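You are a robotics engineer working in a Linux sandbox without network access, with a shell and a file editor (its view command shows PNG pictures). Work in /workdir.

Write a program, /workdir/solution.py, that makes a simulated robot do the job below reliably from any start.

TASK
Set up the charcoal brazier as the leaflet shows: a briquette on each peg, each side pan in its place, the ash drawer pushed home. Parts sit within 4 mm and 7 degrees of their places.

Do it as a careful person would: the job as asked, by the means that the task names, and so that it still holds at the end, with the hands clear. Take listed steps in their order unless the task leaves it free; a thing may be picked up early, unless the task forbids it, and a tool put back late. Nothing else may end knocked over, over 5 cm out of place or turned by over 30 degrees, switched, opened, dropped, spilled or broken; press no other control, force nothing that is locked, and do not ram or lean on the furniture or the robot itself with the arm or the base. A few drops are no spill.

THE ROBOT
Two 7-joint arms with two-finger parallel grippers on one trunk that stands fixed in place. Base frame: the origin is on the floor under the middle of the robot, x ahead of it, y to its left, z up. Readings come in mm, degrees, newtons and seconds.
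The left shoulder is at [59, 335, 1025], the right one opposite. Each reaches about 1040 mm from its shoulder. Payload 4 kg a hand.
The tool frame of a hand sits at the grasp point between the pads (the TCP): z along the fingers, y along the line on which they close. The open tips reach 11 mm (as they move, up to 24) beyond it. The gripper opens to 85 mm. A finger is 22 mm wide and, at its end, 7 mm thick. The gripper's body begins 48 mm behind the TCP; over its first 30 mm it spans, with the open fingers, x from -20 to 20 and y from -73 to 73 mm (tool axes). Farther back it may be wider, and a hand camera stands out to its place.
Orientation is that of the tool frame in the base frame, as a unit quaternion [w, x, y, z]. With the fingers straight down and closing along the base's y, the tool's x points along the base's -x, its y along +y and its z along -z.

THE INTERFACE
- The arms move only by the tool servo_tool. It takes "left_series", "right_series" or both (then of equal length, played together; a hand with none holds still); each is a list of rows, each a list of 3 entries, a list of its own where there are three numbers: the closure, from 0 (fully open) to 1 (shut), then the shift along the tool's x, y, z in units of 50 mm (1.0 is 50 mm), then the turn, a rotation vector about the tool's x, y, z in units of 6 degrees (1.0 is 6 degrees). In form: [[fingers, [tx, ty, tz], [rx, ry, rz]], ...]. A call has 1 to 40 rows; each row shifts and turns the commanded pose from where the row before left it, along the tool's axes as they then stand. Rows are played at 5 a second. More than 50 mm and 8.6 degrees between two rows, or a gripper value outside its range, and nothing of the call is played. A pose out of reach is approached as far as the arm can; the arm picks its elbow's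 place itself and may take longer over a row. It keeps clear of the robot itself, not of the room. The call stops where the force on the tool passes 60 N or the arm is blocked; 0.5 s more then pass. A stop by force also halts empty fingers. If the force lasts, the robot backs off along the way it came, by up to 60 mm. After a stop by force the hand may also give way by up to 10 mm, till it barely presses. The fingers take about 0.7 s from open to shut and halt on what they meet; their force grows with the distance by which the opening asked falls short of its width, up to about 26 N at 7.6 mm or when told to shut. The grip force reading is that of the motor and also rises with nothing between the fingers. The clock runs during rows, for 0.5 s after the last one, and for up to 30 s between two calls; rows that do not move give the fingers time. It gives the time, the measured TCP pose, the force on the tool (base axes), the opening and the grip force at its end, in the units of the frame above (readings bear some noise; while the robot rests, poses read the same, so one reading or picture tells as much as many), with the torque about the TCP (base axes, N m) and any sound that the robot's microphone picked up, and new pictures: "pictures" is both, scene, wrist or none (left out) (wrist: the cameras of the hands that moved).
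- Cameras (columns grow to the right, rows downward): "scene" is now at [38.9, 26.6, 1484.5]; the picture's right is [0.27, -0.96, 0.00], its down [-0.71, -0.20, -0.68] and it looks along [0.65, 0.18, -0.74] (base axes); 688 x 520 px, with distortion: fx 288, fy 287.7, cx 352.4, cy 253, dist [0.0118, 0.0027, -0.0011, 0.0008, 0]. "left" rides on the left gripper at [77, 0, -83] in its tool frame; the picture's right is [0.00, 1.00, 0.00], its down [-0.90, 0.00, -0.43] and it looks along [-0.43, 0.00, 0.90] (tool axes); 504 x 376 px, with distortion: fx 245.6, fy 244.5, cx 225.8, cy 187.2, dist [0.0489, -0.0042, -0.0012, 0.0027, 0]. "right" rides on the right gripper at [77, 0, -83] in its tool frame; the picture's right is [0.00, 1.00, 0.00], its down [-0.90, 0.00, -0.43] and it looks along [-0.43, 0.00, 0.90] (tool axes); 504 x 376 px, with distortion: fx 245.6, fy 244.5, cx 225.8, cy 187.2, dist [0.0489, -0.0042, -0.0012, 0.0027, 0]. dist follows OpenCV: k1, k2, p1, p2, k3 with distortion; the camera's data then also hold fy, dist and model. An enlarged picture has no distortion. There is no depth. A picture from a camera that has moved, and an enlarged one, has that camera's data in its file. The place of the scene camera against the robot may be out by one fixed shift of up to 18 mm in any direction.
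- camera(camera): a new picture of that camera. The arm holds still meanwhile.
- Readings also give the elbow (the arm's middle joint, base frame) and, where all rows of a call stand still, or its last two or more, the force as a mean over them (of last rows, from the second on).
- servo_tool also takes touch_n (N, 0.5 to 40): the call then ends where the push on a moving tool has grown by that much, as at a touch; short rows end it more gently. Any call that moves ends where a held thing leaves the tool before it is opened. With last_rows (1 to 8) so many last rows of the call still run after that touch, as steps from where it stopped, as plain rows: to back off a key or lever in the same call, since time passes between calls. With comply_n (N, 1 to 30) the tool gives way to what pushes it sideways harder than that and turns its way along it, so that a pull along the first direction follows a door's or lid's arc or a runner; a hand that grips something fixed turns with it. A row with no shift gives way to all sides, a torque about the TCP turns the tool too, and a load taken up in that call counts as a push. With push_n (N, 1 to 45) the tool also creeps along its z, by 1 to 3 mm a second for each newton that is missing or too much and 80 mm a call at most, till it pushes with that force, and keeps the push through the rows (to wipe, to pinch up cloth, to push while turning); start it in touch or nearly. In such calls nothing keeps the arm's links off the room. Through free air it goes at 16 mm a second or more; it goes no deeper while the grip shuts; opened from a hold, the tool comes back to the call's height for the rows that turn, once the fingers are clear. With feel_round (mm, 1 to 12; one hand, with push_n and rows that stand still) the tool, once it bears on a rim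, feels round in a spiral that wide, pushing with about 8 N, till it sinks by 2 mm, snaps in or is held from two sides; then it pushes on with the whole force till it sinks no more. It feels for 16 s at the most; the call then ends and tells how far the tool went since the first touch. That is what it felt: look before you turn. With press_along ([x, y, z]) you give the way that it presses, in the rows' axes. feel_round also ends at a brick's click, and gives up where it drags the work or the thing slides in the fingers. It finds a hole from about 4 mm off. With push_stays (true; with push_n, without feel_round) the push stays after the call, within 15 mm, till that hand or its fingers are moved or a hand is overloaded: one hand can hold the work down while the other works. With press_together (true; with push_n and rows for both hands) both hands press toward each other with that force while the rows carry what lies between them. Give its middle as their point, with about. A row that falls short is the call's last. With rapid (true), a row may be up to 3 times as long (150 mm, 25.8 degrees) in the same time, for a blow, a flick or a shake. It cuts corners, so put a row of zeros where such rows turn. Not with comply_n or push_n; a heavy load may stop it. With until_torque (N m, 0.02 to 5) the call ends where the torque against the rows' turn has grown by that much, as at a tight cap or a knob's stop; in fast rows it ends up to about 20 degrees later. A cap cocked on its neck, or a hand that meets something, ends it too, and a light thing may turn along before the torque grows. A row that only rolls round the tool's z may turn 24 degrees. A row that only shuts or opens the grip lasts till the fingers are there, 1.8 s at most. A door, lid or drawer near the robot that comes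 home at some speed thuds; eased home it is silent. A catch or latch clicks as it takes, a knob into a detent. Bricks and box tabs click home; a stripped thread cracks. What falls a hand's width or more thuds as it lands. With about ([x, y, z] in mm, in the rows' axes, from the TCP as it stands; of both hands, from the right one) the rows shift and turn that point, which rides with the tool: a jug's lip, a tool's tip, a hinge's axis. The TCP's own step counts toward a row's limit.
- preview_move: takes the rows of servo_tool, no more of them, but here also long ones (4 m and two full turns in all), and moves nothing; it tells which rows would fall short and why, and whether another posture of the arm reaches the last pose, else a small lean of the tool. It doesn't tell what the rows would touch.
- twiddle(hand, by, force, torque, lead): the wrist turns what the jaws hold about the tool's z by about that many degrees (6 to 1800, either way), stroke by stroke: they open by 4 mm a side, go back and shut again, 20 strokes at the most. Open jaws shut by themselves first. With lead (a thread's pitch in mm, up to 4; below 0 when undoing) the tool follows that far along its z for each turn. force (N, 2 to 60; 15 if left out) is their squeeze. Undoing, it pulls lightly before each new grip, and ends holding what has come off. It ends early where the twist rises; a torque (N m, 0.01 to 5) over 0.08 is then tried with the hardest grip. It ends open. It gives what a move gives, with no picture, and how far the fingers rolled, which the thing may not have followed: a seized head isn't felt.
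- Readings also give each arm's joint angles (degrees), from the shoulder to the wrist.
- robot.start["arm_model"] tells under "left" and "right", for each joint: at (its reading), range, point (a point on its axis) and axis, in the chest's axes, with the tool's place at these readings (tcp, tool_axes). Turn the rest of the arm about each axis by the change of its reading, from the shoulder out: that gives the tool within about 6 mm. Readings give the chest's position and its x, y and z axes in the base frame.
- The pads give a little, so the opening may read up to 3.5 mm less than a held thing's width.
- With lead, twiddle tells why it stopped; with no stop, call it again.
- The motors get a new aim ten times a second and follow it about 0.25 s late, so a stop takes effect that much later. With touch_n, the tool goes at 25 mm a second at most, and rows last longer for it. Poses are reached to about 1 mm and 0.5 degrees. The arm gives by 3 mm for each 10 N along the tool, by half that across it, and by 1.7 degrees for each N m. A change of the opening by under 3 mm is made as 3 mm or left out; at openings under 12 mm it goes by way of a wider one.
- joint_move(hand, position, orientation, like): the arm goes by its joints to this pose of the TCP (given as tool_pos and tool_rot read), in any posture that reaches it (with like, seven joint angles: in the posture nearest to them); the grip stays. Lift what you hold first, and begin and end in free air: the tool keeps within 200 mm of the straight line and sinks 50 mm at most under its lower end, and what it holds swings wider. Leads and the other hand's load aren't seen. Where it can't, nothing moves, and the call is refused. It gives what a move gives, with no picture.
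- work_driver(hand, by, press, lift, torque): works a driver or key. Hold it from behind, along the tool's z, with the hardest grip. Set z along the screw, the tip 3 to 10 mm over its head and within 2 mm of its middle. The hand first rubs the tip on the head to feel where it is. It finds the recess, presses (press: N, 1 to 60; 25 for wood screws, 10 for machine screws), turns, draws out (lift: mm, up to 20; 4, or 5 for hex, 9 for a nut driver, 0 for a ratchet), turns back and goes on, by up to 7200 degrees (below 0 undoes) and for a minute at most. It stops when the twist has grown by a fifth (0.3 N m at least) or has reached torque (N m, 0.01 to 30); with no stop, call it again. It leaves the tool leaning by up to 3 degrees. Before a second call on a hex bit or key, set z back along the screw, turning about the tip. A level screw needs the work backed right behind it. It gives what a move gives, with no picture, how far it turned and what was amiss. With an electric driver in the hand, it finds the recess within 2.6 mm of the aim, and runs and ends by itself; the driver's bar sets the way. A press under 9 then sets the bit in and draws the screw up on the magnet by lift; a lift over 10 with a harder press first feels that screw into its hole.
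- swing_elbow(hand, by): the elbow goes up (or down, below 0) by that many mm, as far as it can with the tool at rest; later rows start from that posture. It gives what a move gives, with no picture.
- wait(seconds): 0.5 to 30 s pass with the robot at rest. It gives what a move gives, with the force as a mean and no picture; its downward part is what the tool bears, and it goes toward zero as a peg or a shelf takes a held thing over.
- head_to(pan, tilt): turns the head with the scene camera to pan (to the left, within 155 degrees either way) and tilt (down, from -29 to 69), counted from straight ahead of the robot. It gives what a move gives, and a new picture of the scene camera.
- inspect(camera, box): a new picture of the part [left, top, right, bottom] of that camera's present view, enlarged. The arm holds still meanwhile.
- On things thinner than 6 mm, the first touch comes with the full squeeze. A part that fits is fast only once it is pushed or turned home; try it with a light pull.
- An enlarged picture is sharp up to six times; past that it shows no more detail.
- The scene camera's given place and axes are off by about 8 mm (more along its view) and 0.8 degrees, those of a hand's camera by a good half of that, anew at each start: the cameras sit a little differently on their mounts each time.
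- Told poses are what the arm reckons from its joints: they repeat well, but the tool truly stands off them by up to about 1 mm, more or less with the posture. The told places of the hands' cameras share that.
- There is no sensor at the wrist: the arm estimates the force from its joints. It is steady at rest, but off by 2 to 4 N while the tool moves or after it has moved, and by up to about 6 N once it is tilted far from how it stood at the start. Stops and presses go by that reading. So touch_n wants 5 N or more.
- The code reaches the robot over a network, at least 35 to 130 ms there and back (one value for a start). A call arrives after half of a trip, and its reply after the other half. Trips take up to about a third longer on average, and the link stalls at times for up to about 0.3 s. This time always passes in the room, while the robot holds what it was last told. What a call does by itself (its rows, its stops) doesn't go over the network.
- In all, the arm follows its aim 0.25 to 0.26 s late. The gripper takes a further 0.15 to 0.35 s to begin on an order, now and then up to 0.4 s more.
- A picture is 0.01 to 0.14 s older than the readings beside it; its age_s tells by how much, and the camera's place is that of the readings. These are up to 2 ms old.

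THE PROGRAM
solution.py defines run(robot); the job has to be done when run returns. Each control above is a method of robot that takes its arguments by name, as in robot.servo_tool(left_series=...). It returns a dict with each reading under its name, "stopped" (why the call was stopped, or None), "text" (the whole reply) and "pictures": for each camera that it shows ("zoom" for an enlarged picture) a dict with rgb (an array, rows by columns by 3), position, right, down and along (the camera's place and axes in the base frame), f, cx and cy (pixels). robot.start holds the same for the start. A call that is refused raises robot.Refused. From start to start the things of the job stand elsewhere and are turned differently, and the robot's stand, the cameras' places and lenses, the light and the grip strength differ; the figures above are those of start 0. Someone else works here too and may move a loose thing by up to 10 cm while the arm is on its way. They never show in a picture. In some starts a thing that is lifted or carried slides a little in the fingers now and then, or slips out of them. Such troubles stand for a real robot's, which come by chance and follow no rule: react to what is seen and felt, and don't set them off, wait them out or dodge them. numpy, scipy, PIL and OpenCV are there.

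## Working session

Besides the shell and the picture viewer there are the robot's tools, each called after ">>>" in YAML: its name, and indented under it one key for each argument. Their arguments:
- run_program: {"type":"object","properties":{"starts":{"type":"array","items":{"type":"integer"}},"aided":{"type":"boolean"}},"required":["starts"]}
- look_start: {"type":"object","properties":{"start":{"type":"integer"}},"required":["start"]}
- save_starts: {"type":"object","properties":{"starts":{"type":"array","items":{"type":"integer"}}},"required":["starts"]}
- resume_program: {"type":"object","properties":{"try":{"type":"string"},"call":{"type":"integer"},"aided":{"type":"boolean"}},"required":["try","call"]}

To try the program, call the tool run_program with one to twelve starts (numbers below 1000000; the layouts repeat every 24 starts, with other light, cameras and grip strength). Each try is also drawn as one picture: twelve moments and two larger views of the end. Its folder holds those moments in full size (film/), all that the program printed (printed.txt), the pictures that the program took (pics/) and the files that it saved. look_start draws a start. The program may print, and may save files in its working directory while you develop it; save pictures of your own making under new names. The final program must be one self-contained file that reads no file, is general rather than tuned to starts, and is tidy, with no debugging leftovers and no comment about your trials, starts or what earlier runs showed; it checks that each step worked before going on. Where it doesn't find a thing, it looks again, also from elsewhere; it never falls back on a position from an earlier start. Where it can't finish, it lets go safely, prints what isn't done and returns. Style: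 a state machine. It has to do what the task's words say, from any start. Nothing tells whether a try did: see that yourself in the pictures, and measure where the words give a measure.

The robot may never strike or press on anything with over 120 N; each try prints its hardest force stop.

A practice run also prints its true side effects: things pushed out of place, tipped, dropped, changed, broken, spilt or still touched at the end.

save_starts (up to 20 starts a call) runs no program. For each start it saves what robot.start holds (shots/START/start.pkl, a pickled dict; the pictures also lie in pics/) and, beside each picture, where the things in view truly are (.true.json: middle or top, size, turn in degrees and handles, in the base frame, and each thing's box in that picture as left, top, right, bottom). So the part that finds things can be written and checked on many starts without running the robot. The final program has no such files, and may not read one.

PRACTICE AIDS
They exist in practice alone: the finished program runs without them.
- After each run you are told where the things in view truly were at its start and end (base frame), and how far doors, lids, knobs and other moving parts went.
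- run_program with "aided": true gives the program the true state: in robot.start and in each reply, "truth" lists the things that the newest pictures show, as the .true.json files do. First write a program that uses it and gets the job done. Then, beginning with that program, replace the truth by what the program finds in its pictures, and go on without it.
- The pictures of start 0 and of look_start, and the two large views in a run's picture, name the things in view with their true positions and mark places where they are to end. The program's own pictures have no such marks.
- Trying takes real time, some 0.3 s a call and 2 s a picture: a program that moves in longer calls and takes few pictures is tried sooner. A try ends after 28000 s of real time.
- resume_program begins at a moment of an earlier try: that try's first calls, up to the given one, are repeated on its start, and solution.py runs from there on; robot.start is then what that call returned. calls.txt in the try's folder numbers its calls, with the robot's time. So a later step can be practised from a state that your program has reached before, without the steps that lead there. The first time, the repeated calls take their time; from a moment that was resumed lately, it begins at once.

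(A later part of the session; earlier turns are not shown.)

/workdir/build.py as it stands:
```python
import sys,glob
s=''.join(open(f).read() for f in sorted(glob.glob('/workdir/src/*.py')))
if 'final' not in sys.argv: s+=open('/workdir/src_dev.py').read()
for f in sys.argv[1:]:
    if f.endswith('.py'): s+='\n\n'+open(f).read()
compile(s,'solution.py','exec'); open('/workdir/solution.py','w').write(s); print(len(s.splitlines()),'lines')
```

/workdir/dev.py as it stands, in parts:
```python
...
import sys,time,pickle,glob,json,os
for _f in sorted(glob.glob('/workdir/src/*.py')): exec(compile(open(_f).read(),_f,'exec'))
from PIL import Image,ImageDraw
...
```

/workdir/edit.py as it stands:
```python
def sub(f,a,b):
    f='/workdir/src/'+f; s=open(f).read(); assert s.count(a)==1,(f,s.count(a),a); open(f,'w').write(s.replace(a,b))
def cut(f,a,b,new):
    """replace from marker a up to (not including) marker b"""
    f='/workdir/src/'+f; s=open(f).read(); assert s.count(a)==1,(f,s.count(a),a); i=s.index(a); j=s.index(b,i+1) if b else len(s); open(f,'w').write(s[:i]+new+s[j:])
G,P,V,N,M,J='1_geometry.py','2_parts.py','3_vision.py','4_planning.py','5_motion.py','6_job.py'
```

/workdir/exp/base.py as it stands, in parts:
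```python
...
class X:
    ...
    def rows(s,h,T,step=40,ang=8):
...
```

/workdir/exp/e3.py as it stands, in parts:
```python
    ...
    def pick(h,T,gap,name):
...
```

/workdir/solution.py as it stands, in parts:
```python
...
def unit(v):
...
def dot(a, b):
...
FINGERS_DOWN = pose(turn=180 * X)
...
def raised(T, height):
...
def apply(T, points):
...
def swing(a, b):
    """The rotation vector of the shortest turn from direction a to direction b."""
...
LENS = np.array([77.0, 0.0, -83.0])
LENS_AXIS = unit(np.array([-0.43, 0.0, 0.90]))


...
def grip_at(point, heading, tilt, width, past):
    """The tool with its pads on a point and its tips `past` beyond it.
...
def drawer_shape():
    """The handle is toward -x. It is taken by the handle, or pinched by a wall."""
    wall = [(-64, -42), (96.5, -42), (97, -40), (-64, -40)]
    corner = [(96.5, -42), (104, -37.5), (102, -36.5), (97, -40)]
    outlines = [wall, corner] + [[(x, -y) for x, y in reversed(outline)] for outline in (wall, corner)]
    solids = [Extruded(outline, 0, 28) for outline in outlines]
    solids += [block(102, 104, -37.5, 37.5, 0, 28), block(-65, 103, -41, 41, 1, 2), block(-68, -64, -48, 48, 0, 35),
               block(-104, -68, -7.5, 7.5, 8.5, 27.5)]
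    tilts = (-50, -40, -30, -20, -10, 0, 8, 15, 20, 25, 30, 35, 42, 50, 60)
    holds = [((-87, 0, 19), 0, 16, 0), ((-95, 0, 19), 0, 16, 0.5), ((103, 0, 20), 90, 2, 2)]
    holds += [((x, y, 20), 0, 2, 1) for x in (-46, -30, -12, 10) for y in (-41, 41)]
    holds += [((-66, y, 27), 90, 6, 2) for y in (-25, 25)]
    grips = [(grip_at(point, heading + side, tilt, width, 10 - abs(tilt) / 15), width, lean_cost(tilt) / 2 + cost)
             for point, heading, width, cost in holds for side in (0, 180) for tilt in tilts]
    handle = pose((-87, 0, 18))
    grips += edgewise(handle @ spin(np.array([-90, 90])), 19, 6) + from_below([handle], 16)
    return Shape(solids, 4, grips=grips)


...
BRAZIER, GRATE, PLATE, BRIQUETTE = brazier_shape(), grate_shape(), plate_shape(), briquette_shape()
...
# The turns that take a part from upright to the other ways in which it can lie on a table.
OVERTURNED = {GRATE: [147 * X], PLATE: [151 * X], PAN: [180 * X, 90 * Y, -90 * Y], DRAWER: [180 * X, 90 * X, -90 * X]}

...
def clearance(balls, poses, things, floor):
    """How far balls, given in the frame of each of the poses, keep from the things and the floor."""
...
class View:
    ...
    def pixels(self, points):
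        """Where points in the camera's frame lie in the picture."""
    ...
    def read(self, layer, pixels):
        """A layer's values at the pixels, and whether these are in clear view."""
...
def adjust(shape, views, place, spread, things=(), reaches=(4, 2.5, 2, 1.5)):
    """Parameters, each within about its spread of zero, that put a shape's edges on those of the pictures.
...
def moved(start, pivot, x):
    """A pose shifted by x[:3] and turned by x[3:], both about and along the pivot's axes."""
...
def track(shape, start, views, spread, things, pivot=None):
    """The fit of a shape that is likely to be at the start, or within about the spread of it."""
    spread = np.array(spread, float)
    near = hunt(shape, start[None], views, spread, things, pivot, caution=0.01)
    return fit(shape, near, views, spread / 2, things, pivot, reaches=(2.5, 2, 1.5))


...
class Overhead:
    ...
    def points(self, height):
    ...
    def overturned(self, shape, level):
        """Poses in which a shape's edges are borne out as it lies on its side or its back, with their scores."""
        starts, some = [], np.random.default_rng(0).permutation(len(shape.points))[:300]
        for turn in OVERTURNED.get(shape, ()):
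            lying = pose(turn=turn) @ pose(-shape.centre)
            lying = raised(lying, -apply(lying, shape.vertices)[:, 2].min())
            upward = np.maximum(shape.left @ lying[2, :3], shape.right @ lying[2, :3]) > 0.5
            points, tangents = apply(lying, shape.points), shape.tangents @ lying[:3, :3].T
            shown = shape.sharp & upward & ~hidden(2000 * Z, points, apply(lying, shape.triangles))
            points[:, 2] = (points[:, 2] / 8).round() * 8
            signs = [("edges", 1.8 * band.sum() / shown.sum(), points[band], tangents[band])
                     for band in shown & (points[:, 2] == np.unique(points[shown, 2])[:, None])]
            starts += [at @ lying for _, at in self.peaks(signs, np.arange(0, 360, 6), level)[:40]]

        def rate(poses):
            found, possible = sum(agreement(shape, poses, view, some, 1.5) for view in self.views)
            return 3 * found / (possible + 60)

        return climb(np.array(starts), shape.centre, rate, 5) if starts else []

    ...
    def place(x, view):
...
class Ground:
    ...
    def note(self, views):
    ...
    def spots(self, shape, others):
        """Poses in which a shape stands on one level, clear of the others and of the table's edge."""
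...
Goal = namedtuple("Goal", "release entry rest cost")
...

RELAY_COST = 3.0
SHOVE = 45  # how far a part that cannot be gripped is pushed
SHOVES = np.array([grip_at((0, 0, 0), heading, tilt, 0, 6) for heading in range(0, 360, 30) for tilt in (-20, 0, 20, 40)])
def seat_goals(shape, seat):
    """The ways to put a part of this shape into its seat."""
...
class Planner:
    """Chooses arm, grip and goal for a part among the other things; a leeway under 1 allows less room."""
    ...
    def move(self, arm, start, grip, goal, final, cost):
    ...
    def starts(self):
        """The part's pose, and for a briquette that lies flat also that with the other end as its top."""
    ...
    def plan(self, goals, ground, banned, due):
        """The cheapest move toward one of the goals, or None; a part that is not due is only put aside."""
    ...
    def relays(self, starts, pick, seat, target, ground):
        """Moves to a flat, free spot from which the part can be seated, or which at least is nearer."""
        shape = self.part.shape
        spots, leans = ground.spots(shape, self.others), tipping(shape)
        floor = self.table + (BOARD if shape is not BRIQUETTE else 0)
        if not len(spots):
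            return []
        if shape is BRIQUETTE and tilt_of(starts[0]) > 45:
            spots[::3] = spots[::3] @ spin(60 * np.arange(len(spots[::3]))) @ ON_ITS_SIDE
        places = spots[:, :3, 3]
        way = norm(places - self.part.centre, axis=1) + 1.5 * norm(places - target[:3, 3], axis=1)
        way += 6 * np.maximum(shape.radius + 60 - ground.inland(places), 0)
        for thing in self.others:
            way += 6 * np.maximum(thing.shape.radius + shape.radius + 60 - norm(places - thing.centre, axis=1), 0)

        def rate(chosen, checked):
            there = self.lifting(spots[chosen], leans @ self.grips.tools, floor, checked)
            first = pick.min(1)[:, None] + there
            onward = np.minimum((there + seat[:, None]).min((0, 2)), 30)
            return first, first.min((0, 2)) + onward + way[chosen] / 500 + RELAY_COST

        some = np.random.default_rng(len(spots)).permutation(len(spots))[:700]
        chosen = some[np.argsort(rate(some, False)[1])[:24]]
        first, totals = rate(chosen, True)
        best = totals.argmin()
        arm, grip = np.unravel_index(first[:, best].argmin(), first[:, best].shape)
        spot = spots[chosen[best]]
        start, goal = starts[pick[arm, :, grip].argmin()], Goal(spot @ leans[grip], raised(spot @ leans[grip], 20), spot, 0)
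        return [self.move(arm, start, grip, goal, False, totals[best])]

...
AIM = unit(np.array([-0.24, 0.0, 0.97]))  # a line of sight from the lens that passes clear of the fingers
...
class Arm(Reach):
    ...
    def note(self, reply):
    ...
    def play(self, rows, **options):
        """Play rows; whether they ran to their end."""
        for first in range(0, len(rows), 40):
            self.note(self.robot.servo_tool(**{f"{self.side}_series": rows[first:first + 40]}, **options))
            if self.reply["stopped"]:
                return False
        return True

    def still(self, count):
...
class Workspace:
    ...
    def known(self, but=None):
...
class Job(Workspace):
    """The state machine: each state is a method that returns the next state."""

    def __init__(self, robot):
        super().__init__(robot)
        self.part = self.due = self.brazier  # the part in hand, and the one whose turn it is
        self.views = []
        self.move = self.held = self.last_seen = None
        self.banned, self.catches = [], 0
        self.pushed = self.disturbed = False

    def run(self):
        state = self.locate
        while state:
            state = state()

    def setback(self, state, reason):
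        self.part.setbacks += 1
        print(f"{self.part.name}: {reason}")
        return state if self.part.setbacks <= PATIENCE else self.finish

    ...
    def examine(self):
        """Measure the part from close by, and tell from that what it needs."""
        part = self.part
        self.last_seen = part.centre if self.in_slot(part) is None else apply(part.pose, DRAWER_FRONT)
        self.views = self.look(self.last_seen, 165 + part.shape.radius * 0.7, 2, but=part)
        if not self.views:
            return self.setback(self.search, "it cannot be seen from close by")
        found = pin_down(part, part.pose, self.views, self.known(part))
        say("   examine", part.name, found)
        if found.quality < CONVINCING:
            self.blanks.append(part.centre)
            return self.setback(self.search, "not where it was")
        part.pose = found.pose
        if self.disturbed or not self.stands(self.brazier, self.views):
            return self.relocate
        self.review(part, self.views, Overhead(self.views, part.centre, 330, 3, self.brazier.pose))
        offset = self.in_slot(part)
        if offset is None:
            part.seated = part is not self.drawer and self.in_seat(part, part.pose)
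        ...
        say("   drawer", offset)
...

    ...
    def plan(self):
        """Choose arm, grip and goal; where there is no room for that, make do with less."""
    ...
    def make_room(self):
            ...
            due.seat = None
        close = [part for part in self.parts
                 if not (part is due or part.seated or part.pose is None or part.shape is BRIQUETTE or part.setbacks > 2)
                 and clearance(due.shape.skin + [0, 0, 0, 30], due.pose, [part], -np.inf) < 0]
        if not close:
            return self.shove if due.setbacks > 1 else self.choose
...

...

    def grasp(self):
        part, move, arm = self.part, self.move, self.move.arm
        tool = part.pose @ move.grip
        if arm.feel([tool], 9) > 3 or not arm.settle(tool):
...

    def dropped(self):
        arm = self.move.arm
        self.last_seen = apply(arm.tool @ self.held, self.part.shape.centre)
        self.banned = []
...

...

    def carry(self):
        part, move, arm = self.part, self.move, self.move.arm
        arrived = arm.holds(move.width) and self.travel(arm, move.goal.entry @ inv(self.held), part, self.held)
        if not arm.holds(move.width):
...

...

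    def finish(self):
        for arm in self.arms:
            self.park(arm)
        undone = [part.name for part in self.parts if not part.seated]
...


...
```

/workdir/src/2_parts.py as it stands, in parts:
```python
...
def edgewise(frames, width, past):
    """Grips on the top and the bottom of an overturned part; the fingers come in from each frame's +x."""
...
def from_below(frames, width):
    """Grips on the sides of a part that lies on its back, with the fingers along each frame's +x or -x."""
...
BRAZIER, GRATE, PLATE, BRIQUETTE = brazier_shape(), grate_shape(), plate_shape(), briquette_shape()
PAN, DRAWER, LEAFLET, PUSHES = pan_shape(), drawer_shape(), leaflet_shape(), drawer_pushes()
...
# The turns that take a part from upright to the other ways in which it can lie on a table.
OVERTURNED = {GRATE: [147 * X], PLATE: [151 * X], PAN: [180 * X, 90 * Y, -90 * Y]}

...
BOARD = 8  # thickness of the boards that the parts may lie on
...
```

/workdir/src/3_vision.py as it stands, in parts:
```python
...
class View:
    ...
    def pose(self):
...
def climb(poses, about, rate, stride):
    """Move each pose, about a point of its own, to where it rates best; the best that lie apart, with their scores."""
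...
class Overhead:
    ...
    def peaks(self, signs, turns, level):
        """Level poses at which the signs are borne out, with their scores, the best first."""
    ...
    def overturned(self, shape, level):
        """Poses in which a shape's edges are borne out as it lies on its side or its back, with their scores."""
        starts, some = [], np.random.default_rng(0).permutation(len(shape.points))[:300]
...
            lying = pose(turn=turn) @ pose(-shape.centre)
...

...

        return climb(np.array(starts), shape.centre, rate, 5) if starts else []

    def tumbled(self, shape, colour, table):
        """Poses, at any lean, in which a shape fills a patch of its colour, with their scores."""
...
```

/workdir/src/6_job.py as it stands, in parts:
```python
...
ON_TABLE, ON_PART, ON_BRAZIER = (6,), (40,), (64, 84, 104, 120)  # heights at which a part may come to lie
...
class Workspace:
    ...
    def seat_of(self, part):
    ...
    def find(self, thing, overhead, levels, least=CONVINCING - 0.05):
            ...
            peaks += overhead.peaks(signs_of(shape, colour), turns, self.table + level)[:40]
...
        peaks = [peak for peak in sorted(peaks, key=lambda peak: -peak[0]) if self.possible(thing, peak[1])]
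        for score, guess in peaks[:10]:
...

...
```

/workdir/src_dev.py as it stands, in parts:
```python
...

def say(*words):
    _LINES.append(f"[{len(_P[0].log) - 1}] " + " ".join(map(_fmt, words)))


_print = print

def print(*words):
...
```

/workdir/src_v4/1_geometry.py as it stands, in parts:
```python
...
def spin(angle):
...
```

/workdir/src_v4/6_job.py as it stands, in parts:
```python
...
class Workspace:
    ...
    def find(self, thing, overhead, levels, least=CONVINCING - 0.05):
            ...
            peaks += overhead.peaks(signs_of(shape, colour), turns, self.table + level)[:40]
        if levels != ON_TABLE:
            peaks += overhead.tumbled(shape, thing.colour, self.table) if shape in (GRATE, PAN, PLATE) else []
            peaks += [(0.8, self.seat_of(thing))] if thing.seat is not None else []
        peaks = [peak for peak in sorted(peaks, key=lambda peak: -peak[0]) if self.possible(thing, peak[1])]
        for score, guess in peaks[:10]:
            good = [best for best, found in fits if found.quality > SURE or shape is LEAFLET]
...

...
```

```bash
cd /workdir && cat > e.py <<'E'
from edit import *
sub(P,'''    handle = pose((-87, 0, 18))
    grips += edgewise(handle @ spin(np.array([-90, 90])), 19, 6) + from_below([handle], 16)
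''','')
sub(P,', PAN: [180 * X, 90 * Y, -90 * Y], DRAWER: [180 * X, 90 * X, -90 * X]}',', PAN: [180 * X, 90 * Y, -90 * Y]}')
sub(V,'for turn in OVERTURNED.get(shape, ()):','for turn in OVERTURNED[shape]:')
sub(V,'return climb(np.array(starts), shape.centre, rate, 5) if starts else []','return climb(np.array(starts), shape.centre, rate, 5) if starts else []')
sub(J,'''        if levels != ON_TABLE:
            peaks += overhead.tumbled(shape, thing.colour, self.table) if shape in (GRATE, PAN, PLATE) else []
            peaks += overhead.overturned(shape, self.table + BOARD / 2)
            peaks += [(0.8, self.seat_of(thing))] if thing.seat is not None else []
''','''        if len(levels) > 1 and shape in OVERTURNED:
            peaks += overhead.tumbled(shape, thing.colour, self.table) + overhead.overturned(shape, self.table + 4)
        if len(levels) > 1 and thing.seat is not None:
            peaks.append((0.8, self.seat_of(thing)))
''')
E
python3 e.py; time timeout 575 python3 t48.py 'grill plate'
```

```text
024 grill plate 73:F0.47/21 82:F0.50/13 106:F0.53/17 124:F0.48/130 133:T0.63/0 142:F0.44/148 151:F0.52/154
026 grill plate 12:F0.49/156 46:F0.45/153 61:F0.49/15 116:F0.53/13 159:F0.48/9 174:F0.49/148
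real	3m9.735s
user	5m55.939s
sys	0m3.213s
```

```bash
cd /workdir && python3 build.py hook_resume.py
```

```text
2091 lines
```

>>> resume_program:
  try: "018_start152"
  call: 654
  aided: true

```text
start 152: the program ran to its end; ended at 1439 s after 81 calls; force stops 0; side effects: none; picture: runs/027_start152/film.png
truly, at the start (base frame, mm): charcoal brazier middle [677.0, 164.0, 794.0], turned -86.0 degrees; ash drawer middle [593.0, 500.0, 765.0], turned -90.0 degrees; fire grate middle [720.0, 382.0, 770.0], turned -90.0 degrees; charcoal briquette middle [570.0, -220.0, 766.0], turned -90.0 degrees; charcoal briquette middle [542.0, -303.0, 763.0], turned 158.0 degrees; charcoal briquette middle [617.0, -267.0, 766.0], turned 0.0 degrees; charcoal briquette middle [738.0, -250.0, 766.0], turned -154.0 degrees; charcoal briquette middle [915.0, -15.0, 758.0], turned -134.0 degrees; charcoal briquette middle [935.0, -313.0, 758.0], turned -152.0 degrees; corn side pan middle [740.0, -90.0, 766.0], turned -90.0 degrees; kimchi side pan middle [584.0, -90.0, 766.0], turned -90.0 degrees; garlic side pan middle [929.0, -200.0, 763.0], turned -17.0 degrees; chilli side pan middle [662.0, -90.0, 766.0], turned -90.0 degrees; domed grill plate middle [810.0, 627.0, 771.0], turned 123.0 degrees
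truly, at the end (base frame, mm): charcoal brazier middle [677.0, 164.0, 794.0], turned -86.0 degrees; ash drawer middle [593.0, 500.0, 765.0], turned -90.0 degrees; fire grate middle [676.0, 164.0, 818.0], turned -87.0 degrees; charcoal briquette middle [711.0, 188.0, 822.0], turned 63.0 degrees; charcoal briquette middle [640.0, 142.0, 822.0], turned 124.0 degrees; charcoal briquette middle [674.0, 207.0, 822.0], turned 63.0 degrees; charcoal briquette middle [677.0, 124.0, 822.0], turned -117.0 degrees; charcoal briquette middle [713.0, 144.0, 822.0], turned 63.0 degrees; charcoal briquette middle [641.0, 183.0, 822.0], turned 4.0 degrees; corn side pan middle [740.0, -90.0, 766.0], turned -90.0 degrees; kimchi side pan middle [684.0, 71.0, 843.0], turned 4.0 degrees; garlic side pan middle [929.0, -200.0, 763.0], turned -17.0 degrees; chilli side pan middle [662.0, -90.0, 766.0], turned -90.0 degrees; domed grill plate middle [810.0, 627.0, 771.0], turned 123.0 degrees; pan board middle [708.0, -145.0, 744.0], turned -90.0 degrees
seated kimchi pan True
```

>>> resume_program:
  try: "018_start167"
  call: 558
  aided: true

```text
start 167: the program ran to its end; ended at 1309 s after 71 calls; force stops 0; side effects: none; picture: runs/028_start167/film.png
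truly, at the start (base frame, mm): charcoal brazier middle [722.0, 165.0, 794.0], turned -87.0 degrees; ash drawer middle [591.0, 537.0, 765.0], turned -98.0 degrees; fire grate middle [701.0, 403.0, 770.0], turned -98.0 degrees; charcoal briquette middle [570.0, -220.0, 766.0], turned -90.0 degrees; charcoal briquette middle [632.0, -238.0, 766.0], turned 84.0 degrees; charcoal briquette middle [568.0, -280.0, 766.0], turned 150.0 degrees; charcoal briquette middle [711.0, -308.0, 762.0], turned -123.0 degrees; charcoal briquette middle [784.0, -282.0, 766.0], turned -122.0 degrees; charcoal briquette middle [886.0, -266.0, 762.0], turned 111.0 degrees; corn side pan middle [740.0, -90.0, 766.0], turned -90.0 degrees; kimchi side pan middle [584.0, -90.0, 766.0], turned -90.0 degrees; garlic side pan middle [896.0, -126.0, 762.0], turned 80.0 degrees; chilli side pan middle [662.0, -90.0, 766.0], turned -90.0 degrees; domed grill plate middle [791.0, 538.0, 772.0], turned -98.0 degrees
truly, at the end (base frame, mm): charcoal brazier middle [722.0, 165.0, 794.0], turned -87.0 degrees; ash drawer middle [591.0, 537.0, 765.0], turned -98.0 degrees; fire grate middle [723.0, 167.0, 818.0], turned -148.0 degrees; charcoal briquette middle [758.0, 188.0, 822.0], turned -117.0 degrees; charcoal briquette middle [759.0, 148.0, 822.0], turned 122.0 degrees; charcoal briquette middle [689.0, 144.0, 822.0], turned -178.0 degrees; charcoal briquette middle [687.0, 185.0, 822.0], turned 63.0 degrees; charcoal briquette middle [724.0, 127.0, 822.0], turned -117.0 degrees; charcoal briquette middle [721.0, 207.0, 822.0], turned 123.0 degrees; corn side pan middle [740.0, -90.0, 766.0], turned -90.0 degrees; kimchi side pan middle [726.0, 72.0, 843.0], turned 2.0 degrees; garlic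 side pan middle [896.0, -126.0, 762.0], turned 81.0 degrees; chilli side pan middle [662.0, -90.0, 766.0], turned -90.0 degrees; domed grill plate middle [791.0, 538.0, 772.0], turned -98.0 degrees; pan board middle [708.0, -145.0, 744.0], turned -90.0 degrees; charcoal brazier leaflet middle [1094.0, 128.0, 873.0], turned -84.0 degrees
seated kimchi pan True
```

```bash
cd /workdir && rm -rf src_v5 && cp -r src src_v5; cat t36.py; for r in 027_start152 028_start167; do grep -h "move\|examine\|in hand" runs/$r/trace.txt | cut -c1-130; done
```

```text
"""survey finds, replayed"""
from t13 import *
import dev
from multiprocessing import Pool
def one(run):
    try: job,L,S,cams=restore(run,0,'measure')
    except Exception: return None
    V=logviews(L[:S['call']+1],cams); TT=[t for n,kw,r in L[:S['call']+1] if isinstance(r,dict) for t in r.get('truth') or []]; out=[]; fits={}
    for p in job.parts+[job.leaflet]: p.pose=None
    def error(p,at):
        key=p.name[:5] if p.shape is not PLATE else 'domed'; c=apply(at,p.shape.centre)
        return min([norm(c-t['centre']) for t in TT if key in t['name']]+[999])
    def say(*w):
        p=[t for t in [job.leaflet]+job.parts if t.name==w[1]][0]
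        if p is not job.leaflet: fits.setdefault(p.name,[]).append((w[2],w[3].quality,error(p,w[3].pose)))
    dev.say=say; t0=time.time()
    O=Overhead(V,job.brazier.centre,720,4,job.brazier.pose); job.find(job.leaflet,O,(0,))
    for p in job.parts[::-1]:
        if not job.find(p,O,ON_TABLE): out.append('MISSING '+p.name)
        elif error(p,p.pose)>10: out.append(f'WRONG {p.name} {error(p,p.pose):.0f}')
    g=' '.join(f'{s}/{q:.2f}/{e:.0f}' for s,q,e in fits.get('garlic pan',[])[:3])
    return f"{run[4:]} {'noleaflet' if job.leaflet.pose is None else ''} garlic {g} | drawer {fits['ash drawer'][0][0]}/{fits['ash drawer'][0][1]:.2f}/{fits['ash drawer'][0][2]:.0f} n{len(fits['ash drawer'])} {out} {time.time()-t0:.0f}s"
runs=[r[5:] for p in sys.argv[1:] for r in sorted(glob.glob('runs/'+p))]
print('\n'.join(filter(None,Pool(2,maxtasksperchild=1).map(one,runs,1))))
[30]    examine kimchi pan q0.55 seen0.98 at[507.7 -86.9 779.8] yaw26.5 tilt168.8
[30]    move right tilt72 w42 at[-1. 49. 20.] c10.8 via[ 655. -386.  742.] 0
[46]    in hand q0.51 seen0.72 at[ 667.6 -390.6  806.9] yaw35.5 tilt36.5 [-1.   1.8  1.8 -1.6 -0.1 -0.4]
[58]    examine kimchi pan q0.72 seen0.91 at[ 644.3 -395.9  742.5] yaw41.1 tilt0.0
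[58]    move right tilt10 w42 at[  9. -22.  19.] c1.6 off11 1
[70]    in hand q0.77 seen0.59 at[684.2  69.4 855.9] yaw-85.2 tilt0.6 [ 0.8  1.4 -2.   0.4 -0.5  0.1]
[81]    examine kimchi pan q0.81 seen0.88 at[686.   72.4 828. ] yaw-87.0 tilt2.1
[21]    examine kimchi pan q0.60 seen1.00 at[604.5 -65.3 781.8] yaw-81.0 tilt91.5
[21]    move right tilt54 w42 at[-1. 49. 20.] c9.7 via[ 597. -385.  741.] 1
[37]    in hand q0.54 seen0.74 at[ 605.1 -378.3  801. ] yaw109.8 tilt40.3 [-2.8  0.6 -4.7  2.5  0.6 -1.7]
[48]    examine kimchi pan q0.76 seen0.94 at[ 607.8 -398.1  738.3] yaw112.2 tilt0.0
[48]    move right tilt20 w42 at[  9. -22.  19.] c2.5 off13 1
[60]    in hand q0.73 seen0.58 at[725.6  70.7 861.4] yaw-86.6 tilt1.3 [ 0.7 -0.1  2.9  1.1 -0.4  0.6]
[71]    examine kimchi pan q0.85 seen0.79 at[726.1  69.5 827.1] yaw-87.2 tilt2.9
```

```bash
cd /workdir && time timeout 575 python3 t36.py '01[678]_*' 2>&1 | cut -c1-220
```

```text
start121  garlic 0.81/0.54/6 0.47/0.02/749 0.47/0.02/735 | drawer 1.08/0.61/2 n1 [] 41s
start123  garlic 0.75/0.56/5 | drawer 1.15/0.59/3 n1 [] 41s
start124  garlic 0.9/0.64/3 | drawer 1.18/0.63/1 n1 [] 43s
start128  garlic 0.88/0.64/2 | drawer 1.16/0.57/2 n10 [] 54s
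start131  garlic 0.77/0.53/4 0.57/0.00/801 0.56/0.00/790 | drawer 1.1/0.66/3 n1 [] 44s
start133  garlic 0.75/0.53/9 0.53/0.00/728 0.51/0.00/635 | drawer 1.05/0.59/2 n1 [] 42s
start128  garlic 0.89/0.64/1 | drawer 1.17/0.58/3 n1 [] 65s
start131  garlic 0.75/0.54/4 0.56/0.00/801 0.56/0.00/790 | drawer 1.09/0.66/1 n1 [] 44s
start135  garlic 0.82/0.62/3 | drawer 1.1/0.65/2 n1 [] 43s
start137  garlic 0.68/0.59/3 | drawer 1.05/0.59/3 n1 [] 42s
start141  garlic 0.89/0.63/3 | drawer 1.07/0.64/2 n1 [] 41s
start142  garlic 0.88/0.58/5 | drawer 1.06/0.59/1 n1 [] 40s
start145  garlic 0.85/0.56/2 0.5/0.01/748 0.49/0.00/467 | drawer 1.1/0.68/3 n1 [] 45s
start148  garlic 0.87/0.59/2 | drawer 1.18/0.67/3 n1 [] 42s
start152  garlic 0.91/0.63/5 | drawer 1.17/0.62/3 n1 [] 42s
start159  garlic 0.8/0.62/3 | drawer 1.13/0.62/1 n1 [] 41s
start161  garlic 0.75/0.67/4 | drawer 1.06/0.59/1 n1 [] 42s
start167  garlic 0.86/0.68/1 | drawer 1.17/0.66/2 n1 ['WRONG chilli pan 12'] 41s
real	6m49.598s
user	12m53.640s
sys	0m32.015s
```

```bash
cd /workdir && cat > build.py <<'E'
import sys,glob,re
s=''.join(open(f).read() for f in sorted(glob.glob('/workdir/src/*.py')))
if 'final' in sys.argv:
    s=s.replace('def say(*words):\n    pass\n\n\n','')
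    s=re.sub(r'^ *say\(.*\n','',s,flags=re.M); assert 'say(' not in s
else: s+=open('/workdir/src_dev.py').read()
for f in sys.argv[1:]:
    if f.endswith('.py'): s+='\n\n'+open(f).read()
compile(s,'solution.py','exec'); open('/workdir/solution.py','w').write(s); print(len(s.splitlines()),'lines')
E
python3 build.py final; awk 'length>120{print FILENAME":"FNR": "length": "$0}' solution.py; python3 -m pyflakes solution.py 2>&1 | head; python3 - <<'E'
import ast,re,collections
s=open('/workdir/solution.py').read(); t=ast.parse(s)
words=collections.Counter(re.findall(r'[A-Za-z_]\w*',s))
names=set()
for n in ast.walk(t):
    if isinstance(n,(ast.FunctionDef,ast.ClassDef)): names.add(n.name)
    if isinstance(n,ast.Name) and isinstance(n.ctx,ast.Store): names.add(n.id)
    if isinstance(n,ast.Attribute) and isinstance(n.ctx,ast.Store): names.add(n.attr)
print('once:',[n for n in names if words[n]==1])
loads={n.attr for n in ast.walk(t) if isinstance(n,ast.Attribute) and isinstance(n.ctx,ast.Load)}
print('attr never read:',{n.attr for n in ast.walk(t) if isinstance(n,ast.Attribute) and isinstance(n.ctx,ast.Store)}-loads)
for f in ast.walk(t):
    if isinstance(f,ast.FunctionDef):
        st={n.id for n in ast.walk(f) if isinstance(n,ast.Name) and isinstance(n.ctx,ast.Store)}|{a.arg for a in f.args.args}
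        ld={n.id for n in ast.walk(f) if isinstance(n,ast.Name) and isinstance(n.ctx,ast.Load)}
        if st-ld-{'_','self'}: print(f.name,st-ld)
E
```

```text
1924 lines
solution.py:315: 121:               for headings, width in ((flats, 32), (corners, 37)) for heading in headings for tilt in range(-70, 71, 10)]
solution.py:623: 122:         before, here, after, contrast = (values[np.arange(len(best)), best] for values in (before, here, after, contrast))
solution.py:647: 121:                 dot(view.pixels(apply(inv(view.pose) @ place(x + nudges, view), shape.points[samples])) - found, normals)
solution.py:666: 122:     x, quality, seen = adjust(shape, views, lambda x, _: moved(start, pivot, x), np.array(spread, float), things, reaches)
solution.py:1054: 122: SHOVES = np.array([grip_at((0, 0, 0), heading, tilt, 0, 6) for heading in range(0, 360, 30) for tilt in (-20, 0, 20, 40)])
solution.py:1067: 128:     return [Goal(turned, raised(turned, height), turned, 0) for turned in seat @ spin(np.arange(0, 360, max(shape.period, 30)))]
solution.py:1170: 124:         start, goal = starts[pick[arm, :, grip].argmin()], Goal(spot @ leans[grip], raised(spot @ leans[grip], 20), spot, 0)
solution.py:1242: 122: SIGHTS = np.array([spin(azimuth) @ pose(turn=-zenith * Y) @ spin(roll - azimuth) @ FINGERS_DOWN @ pose(turn=swing(AIM, Z))
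solution.py:1743: 124:             self.move = planner.plan(seat_goals(part.shape, self.seat_of(part)), self.ground, self.banned, part is self.due)
solution.py:1756: 121:                  if not (part is due or part.seated or part.pose is None or part.shape is BRIQUETTE or part.setbacks > 2)
python3.13: No module named pyflakes
once: ['LENS_AXIS']
attr never read: set()
```

```bash
cd /workdir && cat > e.py <<'E'
from edit import *
sub(G,'''LENS_AXIS = unit(np.array([-0.43, 0.0, 0.90]))
''','')
sub(P,'''              for headings, width in ((flats, 32), (corners, 37)) for heading in headings for tilt in range(-70, 71, 10)]''',
'''              for headings, width in ((flats, 32), (corners, 37))
              for heading in headings for tilt in range(-70, 71, 10)]''')
sub(V,'''        before, here, after, contrast = (values[np.arange(len(best)), best] for values in (before, here, after, contrast))
''','''        before, here, after, contrast = np.array([before, here, after, contrast])[:, np.arange(len(best)), best]
''')
sub(V,'''                dot(view.pixels(apply(inv(view.pose) @ place(x + nudges, view), shape.points[samples])) - found, normals)
                for view, (samples, found, normals, _) in zip(views, matches)], 1)''','''                dot(view.pixels(apply(inv(view.pose) @ place(x + nudges, view), shape.points[samples])) - found, normal)
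                for view, (samples, found, normal, _) in zip(views, matches)], 1)''')
sub(V,'''    x, quality, seen = adjust(shape, views, lambda x, _: moved(start, pivot, x), np.array(spread, float), things, reaches)
''','''    spread = np.array(spread, float)
    x, quality, seen = adjust(shape, views, lambda x, _: moved(start, pivot, x), spread, things, reaches)
''')
sub(N,'''SHOVES = np.array([grip_at((0, 0, 0), heading, tilt, 0, 6) for heading in range(0, 360, 30) for tilt in (-20, 0, 20, 40)])
''','''SHOVES = np.array([grip_at((0, 0, 0), heading, tilt, 0, 6)
                   for heading in range(0, 360, 30) for tilt in (-20, 0, 20, 40)])
''')
sub(N,'''RELAY_COST = 3.0
''','''RELAY_COST = 3.0  # of setting a part down on the way, to grip it anew
''')
sub(N,'''    return [Goal(turned, raised(turned, height), turned, 0) for turned in seat @ spin(np.arange(0, 360, max(shape.period, 30)))]''',
'''    turns = spin(np.arange(0, 360, max(shape.period, 30)))
    return [Goal(turned, raised(turned, height), turned, 0) for turned in seat @ turns]''')
sub(N,'''        spot = spots[chosen[best]]
        start, goal = starts[pick[arm, :, grip].argmin()], Goal(spot @ leans[grip], raised(spot @ leans[grip], 20), spot, 0)
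        return [self.move(arm, start, grip, goal, False, totals[best])]''','''        spot = spots[chosen[best]]
        goal = Goal(spot @ leans[grip], raised(spot @ leans[grip], 20), spot, 0)
        return [self.move(arm, starts[pick[arm, :, grip].argmin()], grip, goal, False, totals[best])]''')
sub(M,'''SIGHTS = np.array([spin(azimuth) @ pose(turn=-zenith * Y) @ spin(roll - azimuth) @ FINGERS_DOWN @ pose(turn=swing(AIM, Z))
''','''LOOKING_DOWN = FINGERS_DOWN @ pose(turn=swing(AIM, Z))
SIGHTS = np.array([spin(azimuth) @ pose(turn=-zenith * Y) @ spin(roll - azimuth) @ LOOKING_DOWN
''')
sub(M,'''            self.note(self.robot.servo_tool(**{f"{self.side}_series": rows[first:first + 40]}, **options))
            if self.reply["stopped"]:''','''            try:
                self.note(self.robot.servo_tool(**{f"{self.side}_series": rows[first:first + 40]}, **options))
            except self.robot.Refused:
                return False
            if self.reply["stopped"]:''')
sub(J,'''        part = self.part
        for leeway in (1, 0.5, 0):
            planner = Planner(self.arms, part, self.known(part), self.table, leeway)
            self.move = planner.plan(seat_goals(part.shape, self.seat_of(part)), self.ground, self.banned, part is self.due)
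''','''        part, goals = self.part, seat_goals(self.part.shape, self.seat_of(self.part))
        for leeway in (1, 0.5, 0):
            planner = Planner(self.arms, part, self.known(part), self.table, leeway)
            self.move = planner.plan(goals, self.ground, self.banned, part is self.due)
''')
cut(J,'''        close = [part for part in self.parts''','''        if not close:''','''        loose = [part for part in self.parts if not (part is due or part.seated or part.pose is None)]
        close = [part for part in loose if part.shape is not BRIQUETTE and part.setbacks < 3
                 and clearance(due.shape.skin + [0, 0, 0, 30], due.pose, [part], -np.inf) < 0]
''')
sub(J,'''    """The state machine: each state is a method that returns the next state."""
''','''    """The state machine: each state is a method that returns the next state.

    Once:        locate > calibrate > survey > measure
    Each part:   choose > examine > plan > approach > grasp > carry > align > lower (> push) > examine
    On trouble:  search, relocate, make_room, shove, dropped
    At the end:  finish, which is only entered with empty hands
    """
''')
sub(J,'''    def setback(self, state, reason):
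''','''    def setback(self, state, reason):
        """The state that deals with a trouble, or the last one if this part has had too many."""
''')
sub(J,'''    def grasp(self):
''','''    def grasp(self):
        """Close the fingers on the part, check the grip by their opening, and lift."""
''')
sub(J,'''    def dropped(self):
''','''    def dropped(self):
        """Note where the part left the fingers, and get clear of it."""
''')
sub(J,'''    def carry(self):
''','''    def carry(self):
        """Bring the part to just before its goal, and check that it is still in the hand."""
''')
sub(J,'''    def finish(self):
''','''    def finish(self):
        """Take the hands clear and report."""
''')
E
python3 e.py && python3 build.py final && awk 'length>120{print FILENAME":"FNR": "length}' solution.py; sed -n '/^class Job/,$p' solution.py | sed -n 1,40p
```

```text
1942 lines
class Job(Workspace):
    """The state machine: each state is a method that returns the next state.

    Once:        locate > calibrate > survey > measure
    Each part:   choose > examine > plan > approach > grasp > carry > align > lower (> push) > examine
    On trouble:  search, relocate, make_room, shove, dropped
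    At the end:  finish, which is only entered with empty hands
    """

    def __init__(self, robot):
        super().__init__(robot)
        self.part = self.due = self.brazier  # the part in hand, and the one whose turn it is
        self.views = []
        self.move = self.held = self.last_seen = None
        self.banned, self.catches = [], 0
        self.pushed = self.disturbed = False

    def run(self):
        state = self.locate
        while state:
            state = state()

    def setback(self, state, reason):
        """The state that deals with a trouble, or the last one if this part has had too many."""
        self.part.setbacks += 1
        print(f"{self.part.name}: {reason}")
        return state if self.part.setbacks <= PATIENCE else self.finish

    def locate(self):
        """Find the brazier roughly: in the first pictures, else by turning the head."""
        pictures, scene, attempt = self.robot.start["pictures"], Camera("scene"), self.brazier.setbacks
        if attempt == 0:
            views = [View(pictures["scene"], scene)]
            views += [View(pictures[arm.side], arm.camera, arm.tool, arm.gap) for arm in self.arms]
        else:
            for arm in self.arms:
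                self.park(arm)
            pan = (0, 45, -45, 20, -20, 80, -80)[(attempt - 1) % 7]
            views = [View(self.robot.head_to(pan=pan, tilt=45)["pictures"]["scene"], scene)]
        for view in views:
```

```bash
cd /workdir && cp solution.py final_v1.py
```

```text
(no output)
```

>>> run_program:
  starts: [215,216,211,208,221,219]

```text
start 215: the program ran to its end; ended at 1295 s after 630 calls; force stops 0; side effects: none; picture: runs/029_start215/film.png
truly, at the start (base frame, mm): charcoal brazier middle [722.0, 165.0, 794.0], turned -87.0 degrees; ash drawer middle [591.0, 537.0, 765.0], turned -98.0 degrees; fire grate middle [701.0, 403.0, 770.0], turned -98.0 degrees; charcoal briquette middle [570.0, -220.0, 766.0], turned -90.0 degrees; charcoal briquette middle [632.0, -238.0, 766.0], turned 84.0 degrees; charcoal briquette middle [568.0, -280.0, 766.0], turned 150.0 degrees; charcoal briquette middle [711.0, -308.0, 762.0], turned -123.0 degrees; charcoal briquette middle [784.0, -282.0, 766.0], turned -122.0 degrees; charcoal briquette middle [886.0, -266.0, 762.0], turned 111.0 degrees; corn side pan middle [740.0, -90.0, 766.0], turned -90.0 degrees; kimchi side pan middle [584.0, -90.0, 766.0], turned -90.0 degrees; garlic side pan middle [896.0, -126.0, 762.0], turned 80.0 degrees; chilli side pan middle [662.0, -90.0, 766.0], turned -90.0 degrees; domed grill plate middle [791.0, 538.0, 772.0], turned -98.0 degrees; pan board middle [708.0, -145.0, 744.0], turned -90.0 degrees
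truly, at the end (base frame, mm): charcoal brazier middle [722.0, 165.0, 794.0], turned -87.0 degrees; ash drawer middle [718.0, 219.0, 770.0], turned -87.0 degrees; corn side pan middle [628.0, 160.0, 843.0], turned -86.0 degrees; kimchi side pan middle [727.0, 72.0, 843.0], turned 4.0 degrees; garlic side pan middle [816.0, 169.0, 843.0], turned 92.0 degrees; chilli side pan middle [719.0, 260.0, 843.0], turned -177.0 degrees; domed grill plate middle [722.0, 166.0, 866.0], turned -132.0 degrees
briquette 1: not where it was
briquette 3: it slipped out of the fingers
briquette 3: it slipped out of the fingers
The brazier is set up.

start 216: the program ran to its end; ended at 1308 s after 623 calls; force stops 0; side effects: none; picture: runs/029_start216/film.png
truly, at the start (base frame, mm): charcoal brazier middle [737.0, 207.0, 794.0], turned -90.0 degrees; ash drawer middle [607.0, 598.0, 765.0], turned -98.0 degrees; fire grate middle [717.0, 464.0, 770.0], turned -98.0 degrees; charcoal briquette middle [540.0, -194.0, 766.0], turned 82.0 degrees; charcoal briquette middle [645.0, -285.0, 756.0], turned -102.0 degrees; charcoal briquette middle [617.0, -188.0, 766.0], turned -69.0 degrees; charcoal briquette middle [563.0, -249.0, 766.0], turned 90.0 degrees; charcoal briquette middle [753.0, -251.0, 766.0], turned -33.0 degrees; charcoal briquette middle [884.0, -230.0, 762.0], turned 2.0 degrees; corn side pan middle [730.0, -52.0, 766.0], turned -89.0 degrees; kimchi side pan middle [574.0, -54.0, 766.0], turned -89.0 degrees; garlic side pan middle [879.0, -89.0, 765.0], turned -168.0 degrees; chilli side pan middle [652.0, -53.0, 766.0], turned -89.0 degrees; domed grill plate middle [807.0, 599.0, 772.0], turned -98.0 degrees
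truly, at the end (base frame, mm): charcoal brazier middle [737.0, 207.0, 794.0], turned -90.0 degrees; ash drawer middle [736.0, 261.0, 770.0], turned -90.0 degrees; corn side pan middle [642.0, 206.0, 843.0], turned -90.0 degrees; kimchi side pan middle [737.0, 113.0, 843.0], turned 1.0 degrees; garlic side pan middle [830.0, 208.0, 843.0], turned 90.0 degrees; chilli side pan middle [737.0, 301.0, 843.0], turned -180.0 degrees; domed grill plate middle [738.0, 207.0, 866.0], turned -165.0 degrees
ash drawer: it caught on the way in
The brazier is set up.

start 211: the program ran to its end; ended at 1083 s after 543 calls; force stops 0; side effects: none; picture: runs/029_start211/film.png
truly, at the start (base frame, mm): charcoal brazier middle [408.0, 640.0, 794.0], turned -44.0 degrees; ash drawer middle [66.0, 773.0, 765.0], turned -44.0 degrees; fire grate middle [239.0, 783.0, 770.0], turned -44.0 degrees; charcoal briquette middle [553.0, 169.0, 756.0], turned 128.0 degrees; charcoal briquette middle [651.0, 215.0, 762.0], turned 176.0 degrees; charcoal briquette middle [655.0, 330.0, 766.0], turned 65.0 degrees; charcoal briquette middle [719.0, 260.0, 756.0], turned 36.0 degrees; charcoal briquette middle [810.0, 554.0, 758.0], turned -55.0 degrees; charcoal briquette middle [794.0, 368.0, 763.0], turned 74.0 degrees; corn side pan middle [587.0, 460.0, 766.0], turned -45.0 degrees; kimchi side pan middle [477.0, 350.0, 766.0], turned -45.0 degrees; garlic side pan middle [642.0, 515.0, 766.0], turned -45.0 degrees; chilli side pan middle [532.0, 405.0, 766.0], turned -45.0 degrees; domed grill plate middle [189.0, 1031.0, 772.0], turned 175.0 degrees
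truly, at the end (base frame, mm): charcoal brazier middle [408.0, 640.0, 794.0], turned -44.0 degrees; ash drawer middle [369.0, 678.0, 770.0], turned -44.0 degrees; corn side pan middle [343.0, 572.0, 843.0], turned -42.0 degrees; kimchi side pan middle [477.0, 576.0, 843.0], turned 47.0 degrees; garlic side pan middle [472.0, 709.0, 843.0], turned 136.0 degrees; chilli side pan middle [340.0, 704.0, 843.0], turned -134.0 degrees; domed grill plate middle [408.0, 640.0, 866.0], turned 137.0 degrees; grate board middle [171.0, 832.0, 744.0], turned -44.0 degrees
briquette 1: not where it was
ash drawer: it caught on the way in
The brazier is set up.

start 208: the program ran to its end; ended at 1029 s after 521 calls; force stops 0; side effects: none; picture: runs/029_start208/film.png
truly, at the start (base frame, mm): charcoal brazier middle [676.0, -444.0, 794.0], turned -133.0 degrees; ash drawer middle [820.0, -82.0, 765.0], turned -135.0 degrees; fire grate middle [826.0, -256.0, 770.0], turned -135.0 degrees; charcoal briquette middle [197.0, -651.0, 756.0], turned -86.0 degrees; charcoal briquette middle [264.0, -687.0, 764.0], turned -98.0 degrees; charcoal briquette middle [361.0, -672.0, 766.0], turned -113.0 degrees; charcoal briquette middle [368.0, -742.0, 766.0], turned -102.0 degrees; charcoal briquette middle [438.0, -750.0, 766.0], turned -91.0 degrees; charcoal briquette middle [569.0, -875.0, 758.0], turned 69.0 degrees; corn side pan middle [495.0, -622.0, 766.0], turned -135.0 degrees; kimchi side pan middle [385.0, -512.0, 766.0], turned -135.0 degrees; garlic side pan middle [581.0, -749.0, 765.0], turned -63.0 degrees; chilli side pan middle [440.0, -567.0, 766.0], turned -135.0 degrees; domed grill plate middle [1039.0, -205.0, 772.0],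 turned -42.0 degrees; pan board middle [433.0, -639.0, 744.0], turned -135.0 degrees
truly, at the end (base frame, mm): charcoal brazier middle [676.0, -444.0, 794.0], turned -133.0 degrees; ash drawer middle [713.0, -405.0, 770.0], turned -133.0 degrees; charcoal briquette middle [637.0, -435.0, 822.0], turned 137.0 degrees; charcoal briquette middle [650.0, -474.0, 822.0], turned 77.0 degrees; charcoal briquette middle [705.0, -414.0, 822.0], turned -43.0 degrees; charcoal briquette middle [689.0, -484.0, 822.0], turned -104.0 degrees; charcoal briquette middle [717.0, -453.0, 822.0], turned -163.0 degrees; charcoal briquette middle [665.0, -405.0, 822.0], turned 77.0 degrees; corn side pan middle [608.0, -379.0, 843.0], turned -134.0 degrees; kimchi side pan middle [613.0, -513.0, 843.0], turned -42.0 degrees; garlic side pan middle [744.0, -508.0, 843.0], turned 48.0 degrees; chilli side pan middle [741.0, -374.0, 843.0], turned 137.0 degrees; domed grill plate middle [676.0, -444.0, 866.0], turned -148.0 degrees
ash drawer: it caught on the way in
ash drawer: it caught on the way in
The brazier is set up.

start 221: the program ran to its end; ended at 1180 s after 558 calls; force stops 0; side effects: none; picture: runs/029_start221/film.png
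truly, at the start (base frame, mm): charcoal brazier middle [667.0, -371.0, 794.0], turned -133.0 degrees; ash drawer middle [940.0, -9.0, 765.0], turned 45.0 degrees; fire grate middle [823.0, -204.0, 770.0], turned -118.0 degrees; charcoal briquette middle [275.0, -503.0, 766.0], turned 13.0 degrees; charcoal briquette middle [267.0, -615.0, 764.0], turned -43.0 degrees; charcoal briquette middle [353.0, -589.0, 766.0], turned -112.0 degrees; charcoal briquette middle [313.0, -665.0, 763.0], turned 63.0 degrees; charcoal briquette middle [448.0, -747.0, 766.0], turned -43.0 degrees; charcoal briquette middle [546.0, -806.0, 758.0], turned -47.0 degrees; corn side pan middle [487.0, -537.0, 766.0], turned -134.0 degrees; kimchi side pan middle [375.0, -429.0, 766.0], turned -134.0 degrees; garlic side pan middle [590.0, -643.0, 764.0], turned -139.0 degrees; chilli side pan middle [431.0, -483.0, 766.0], turned -134.0 degrees; domed grill plate middle [1047.0, -154.0, 772.0], turned -133.0 degrees; pan board middle [426.0, -555.0, 744.0], turned -134.0 degrees
truly, at the end (base frame, mm): charcoal brazier middle [667.0, -371.0, 794.0], turned -133.0 degrees; ash drawer middle [704.0, -332.0, 770.0], turned -133.0 degrees; corn side pan middle [599.0, -307.0, 843.0], turned -133.0 degrees; kimchi side pan middle [603.0, -441.0, 843.0], turned -43.0 degrees; garlic side pan middle [736.0, -437.0, 843.0], turned 46.0 degrees; chilli side pan middle [732.0, -303.0, 843.0], turned 137.0 degrees; domed grill plate middle [668.0, -372.0, 866.0], turned 152.0 degrees
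ash drawer: it caught on the way in
ash drawer: it caught on the way in
The brazier is set up.

start 219: the program ran to its end; ended at 1379 s after 652 calls; force stops 0; side effects: none; picture: runs/029_start219/film.png
truly, at the start (base frame, mm): charcoal brazier middle [650.0, 163.0, 794.0], turned 90.0 degrees; ash drawer middle [593.0, 500.0, 765.0], turned -90.0 degrees; fire grate middle [720.0, 382.0, 770.0], turned -90.0 degrees; charcoal briquette middle [603.0, -220.0, 766.0], turned 141.0 degrees; charcoal briquette middle [641.0, -303.0, 763.0], turned -45.0 degrees; charcoal briquette middle [713.0, -233.0, 766.0], turned -95.0 degrees; charcoal briquette middle [532.0, -287.0, 763.0], turned 103.0 degrees; charcoal briquette middle [769.0, -314.0, 758.0], turned 171.0 degrees; charcoal briquette middle [977.0, -277.0, 758.0], turned -2.0 degrees; corn side pan middle [740.0, -90.0, 766.0], turned -90.0 degrees; kimchi side pan middle [584.0, -90.0, 766.0], turned -90.0 degrees; garlic side pan middle [818.0, -90.0, 766.0], turned -90.0 degrees; chilli side pan middle [662.0, -90.0, 766.0], turned -90.0 degrees; domed grill plate middle [773.0, 624.0, 771.0], turned 45.0 degrees; pan board middle [708.0, -145.0, 744.0], turned -90.0 degrees
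truly, at the end (base frame, mm): charcoal brazier middle [650.0, 163.0, 794.0], turned 90.0 degrees; ash drawer middle [650.0, 110.0, 770.0], turned 90.0 degrees; corn side pan middle [744.0, 165.0, 843.0], turned 89.0 degrees; kimchi side pan middle [651.0, 258.0, 843.0], turned 180.0 degrees; garlic side pan middle [557.0, 163.0, 843.0], turned -91.0 degrees; chilli side pan middle [650.0, 70.0, 843.0], turned 0.0 degrees; domed grill plate middle [650.0, 165.0, 866.0], turned -45.0 degrees
briquette 6: the brazier has been measured anew
briquette 1: it caught on the way in
ash drawer: it caught on the way in
ash drawer: it caught on the way in
ash drawer: it caught on the way in
ash drawer: it caught on the way in
ash drawer: it caught on the way in
The brazier is set up.
```

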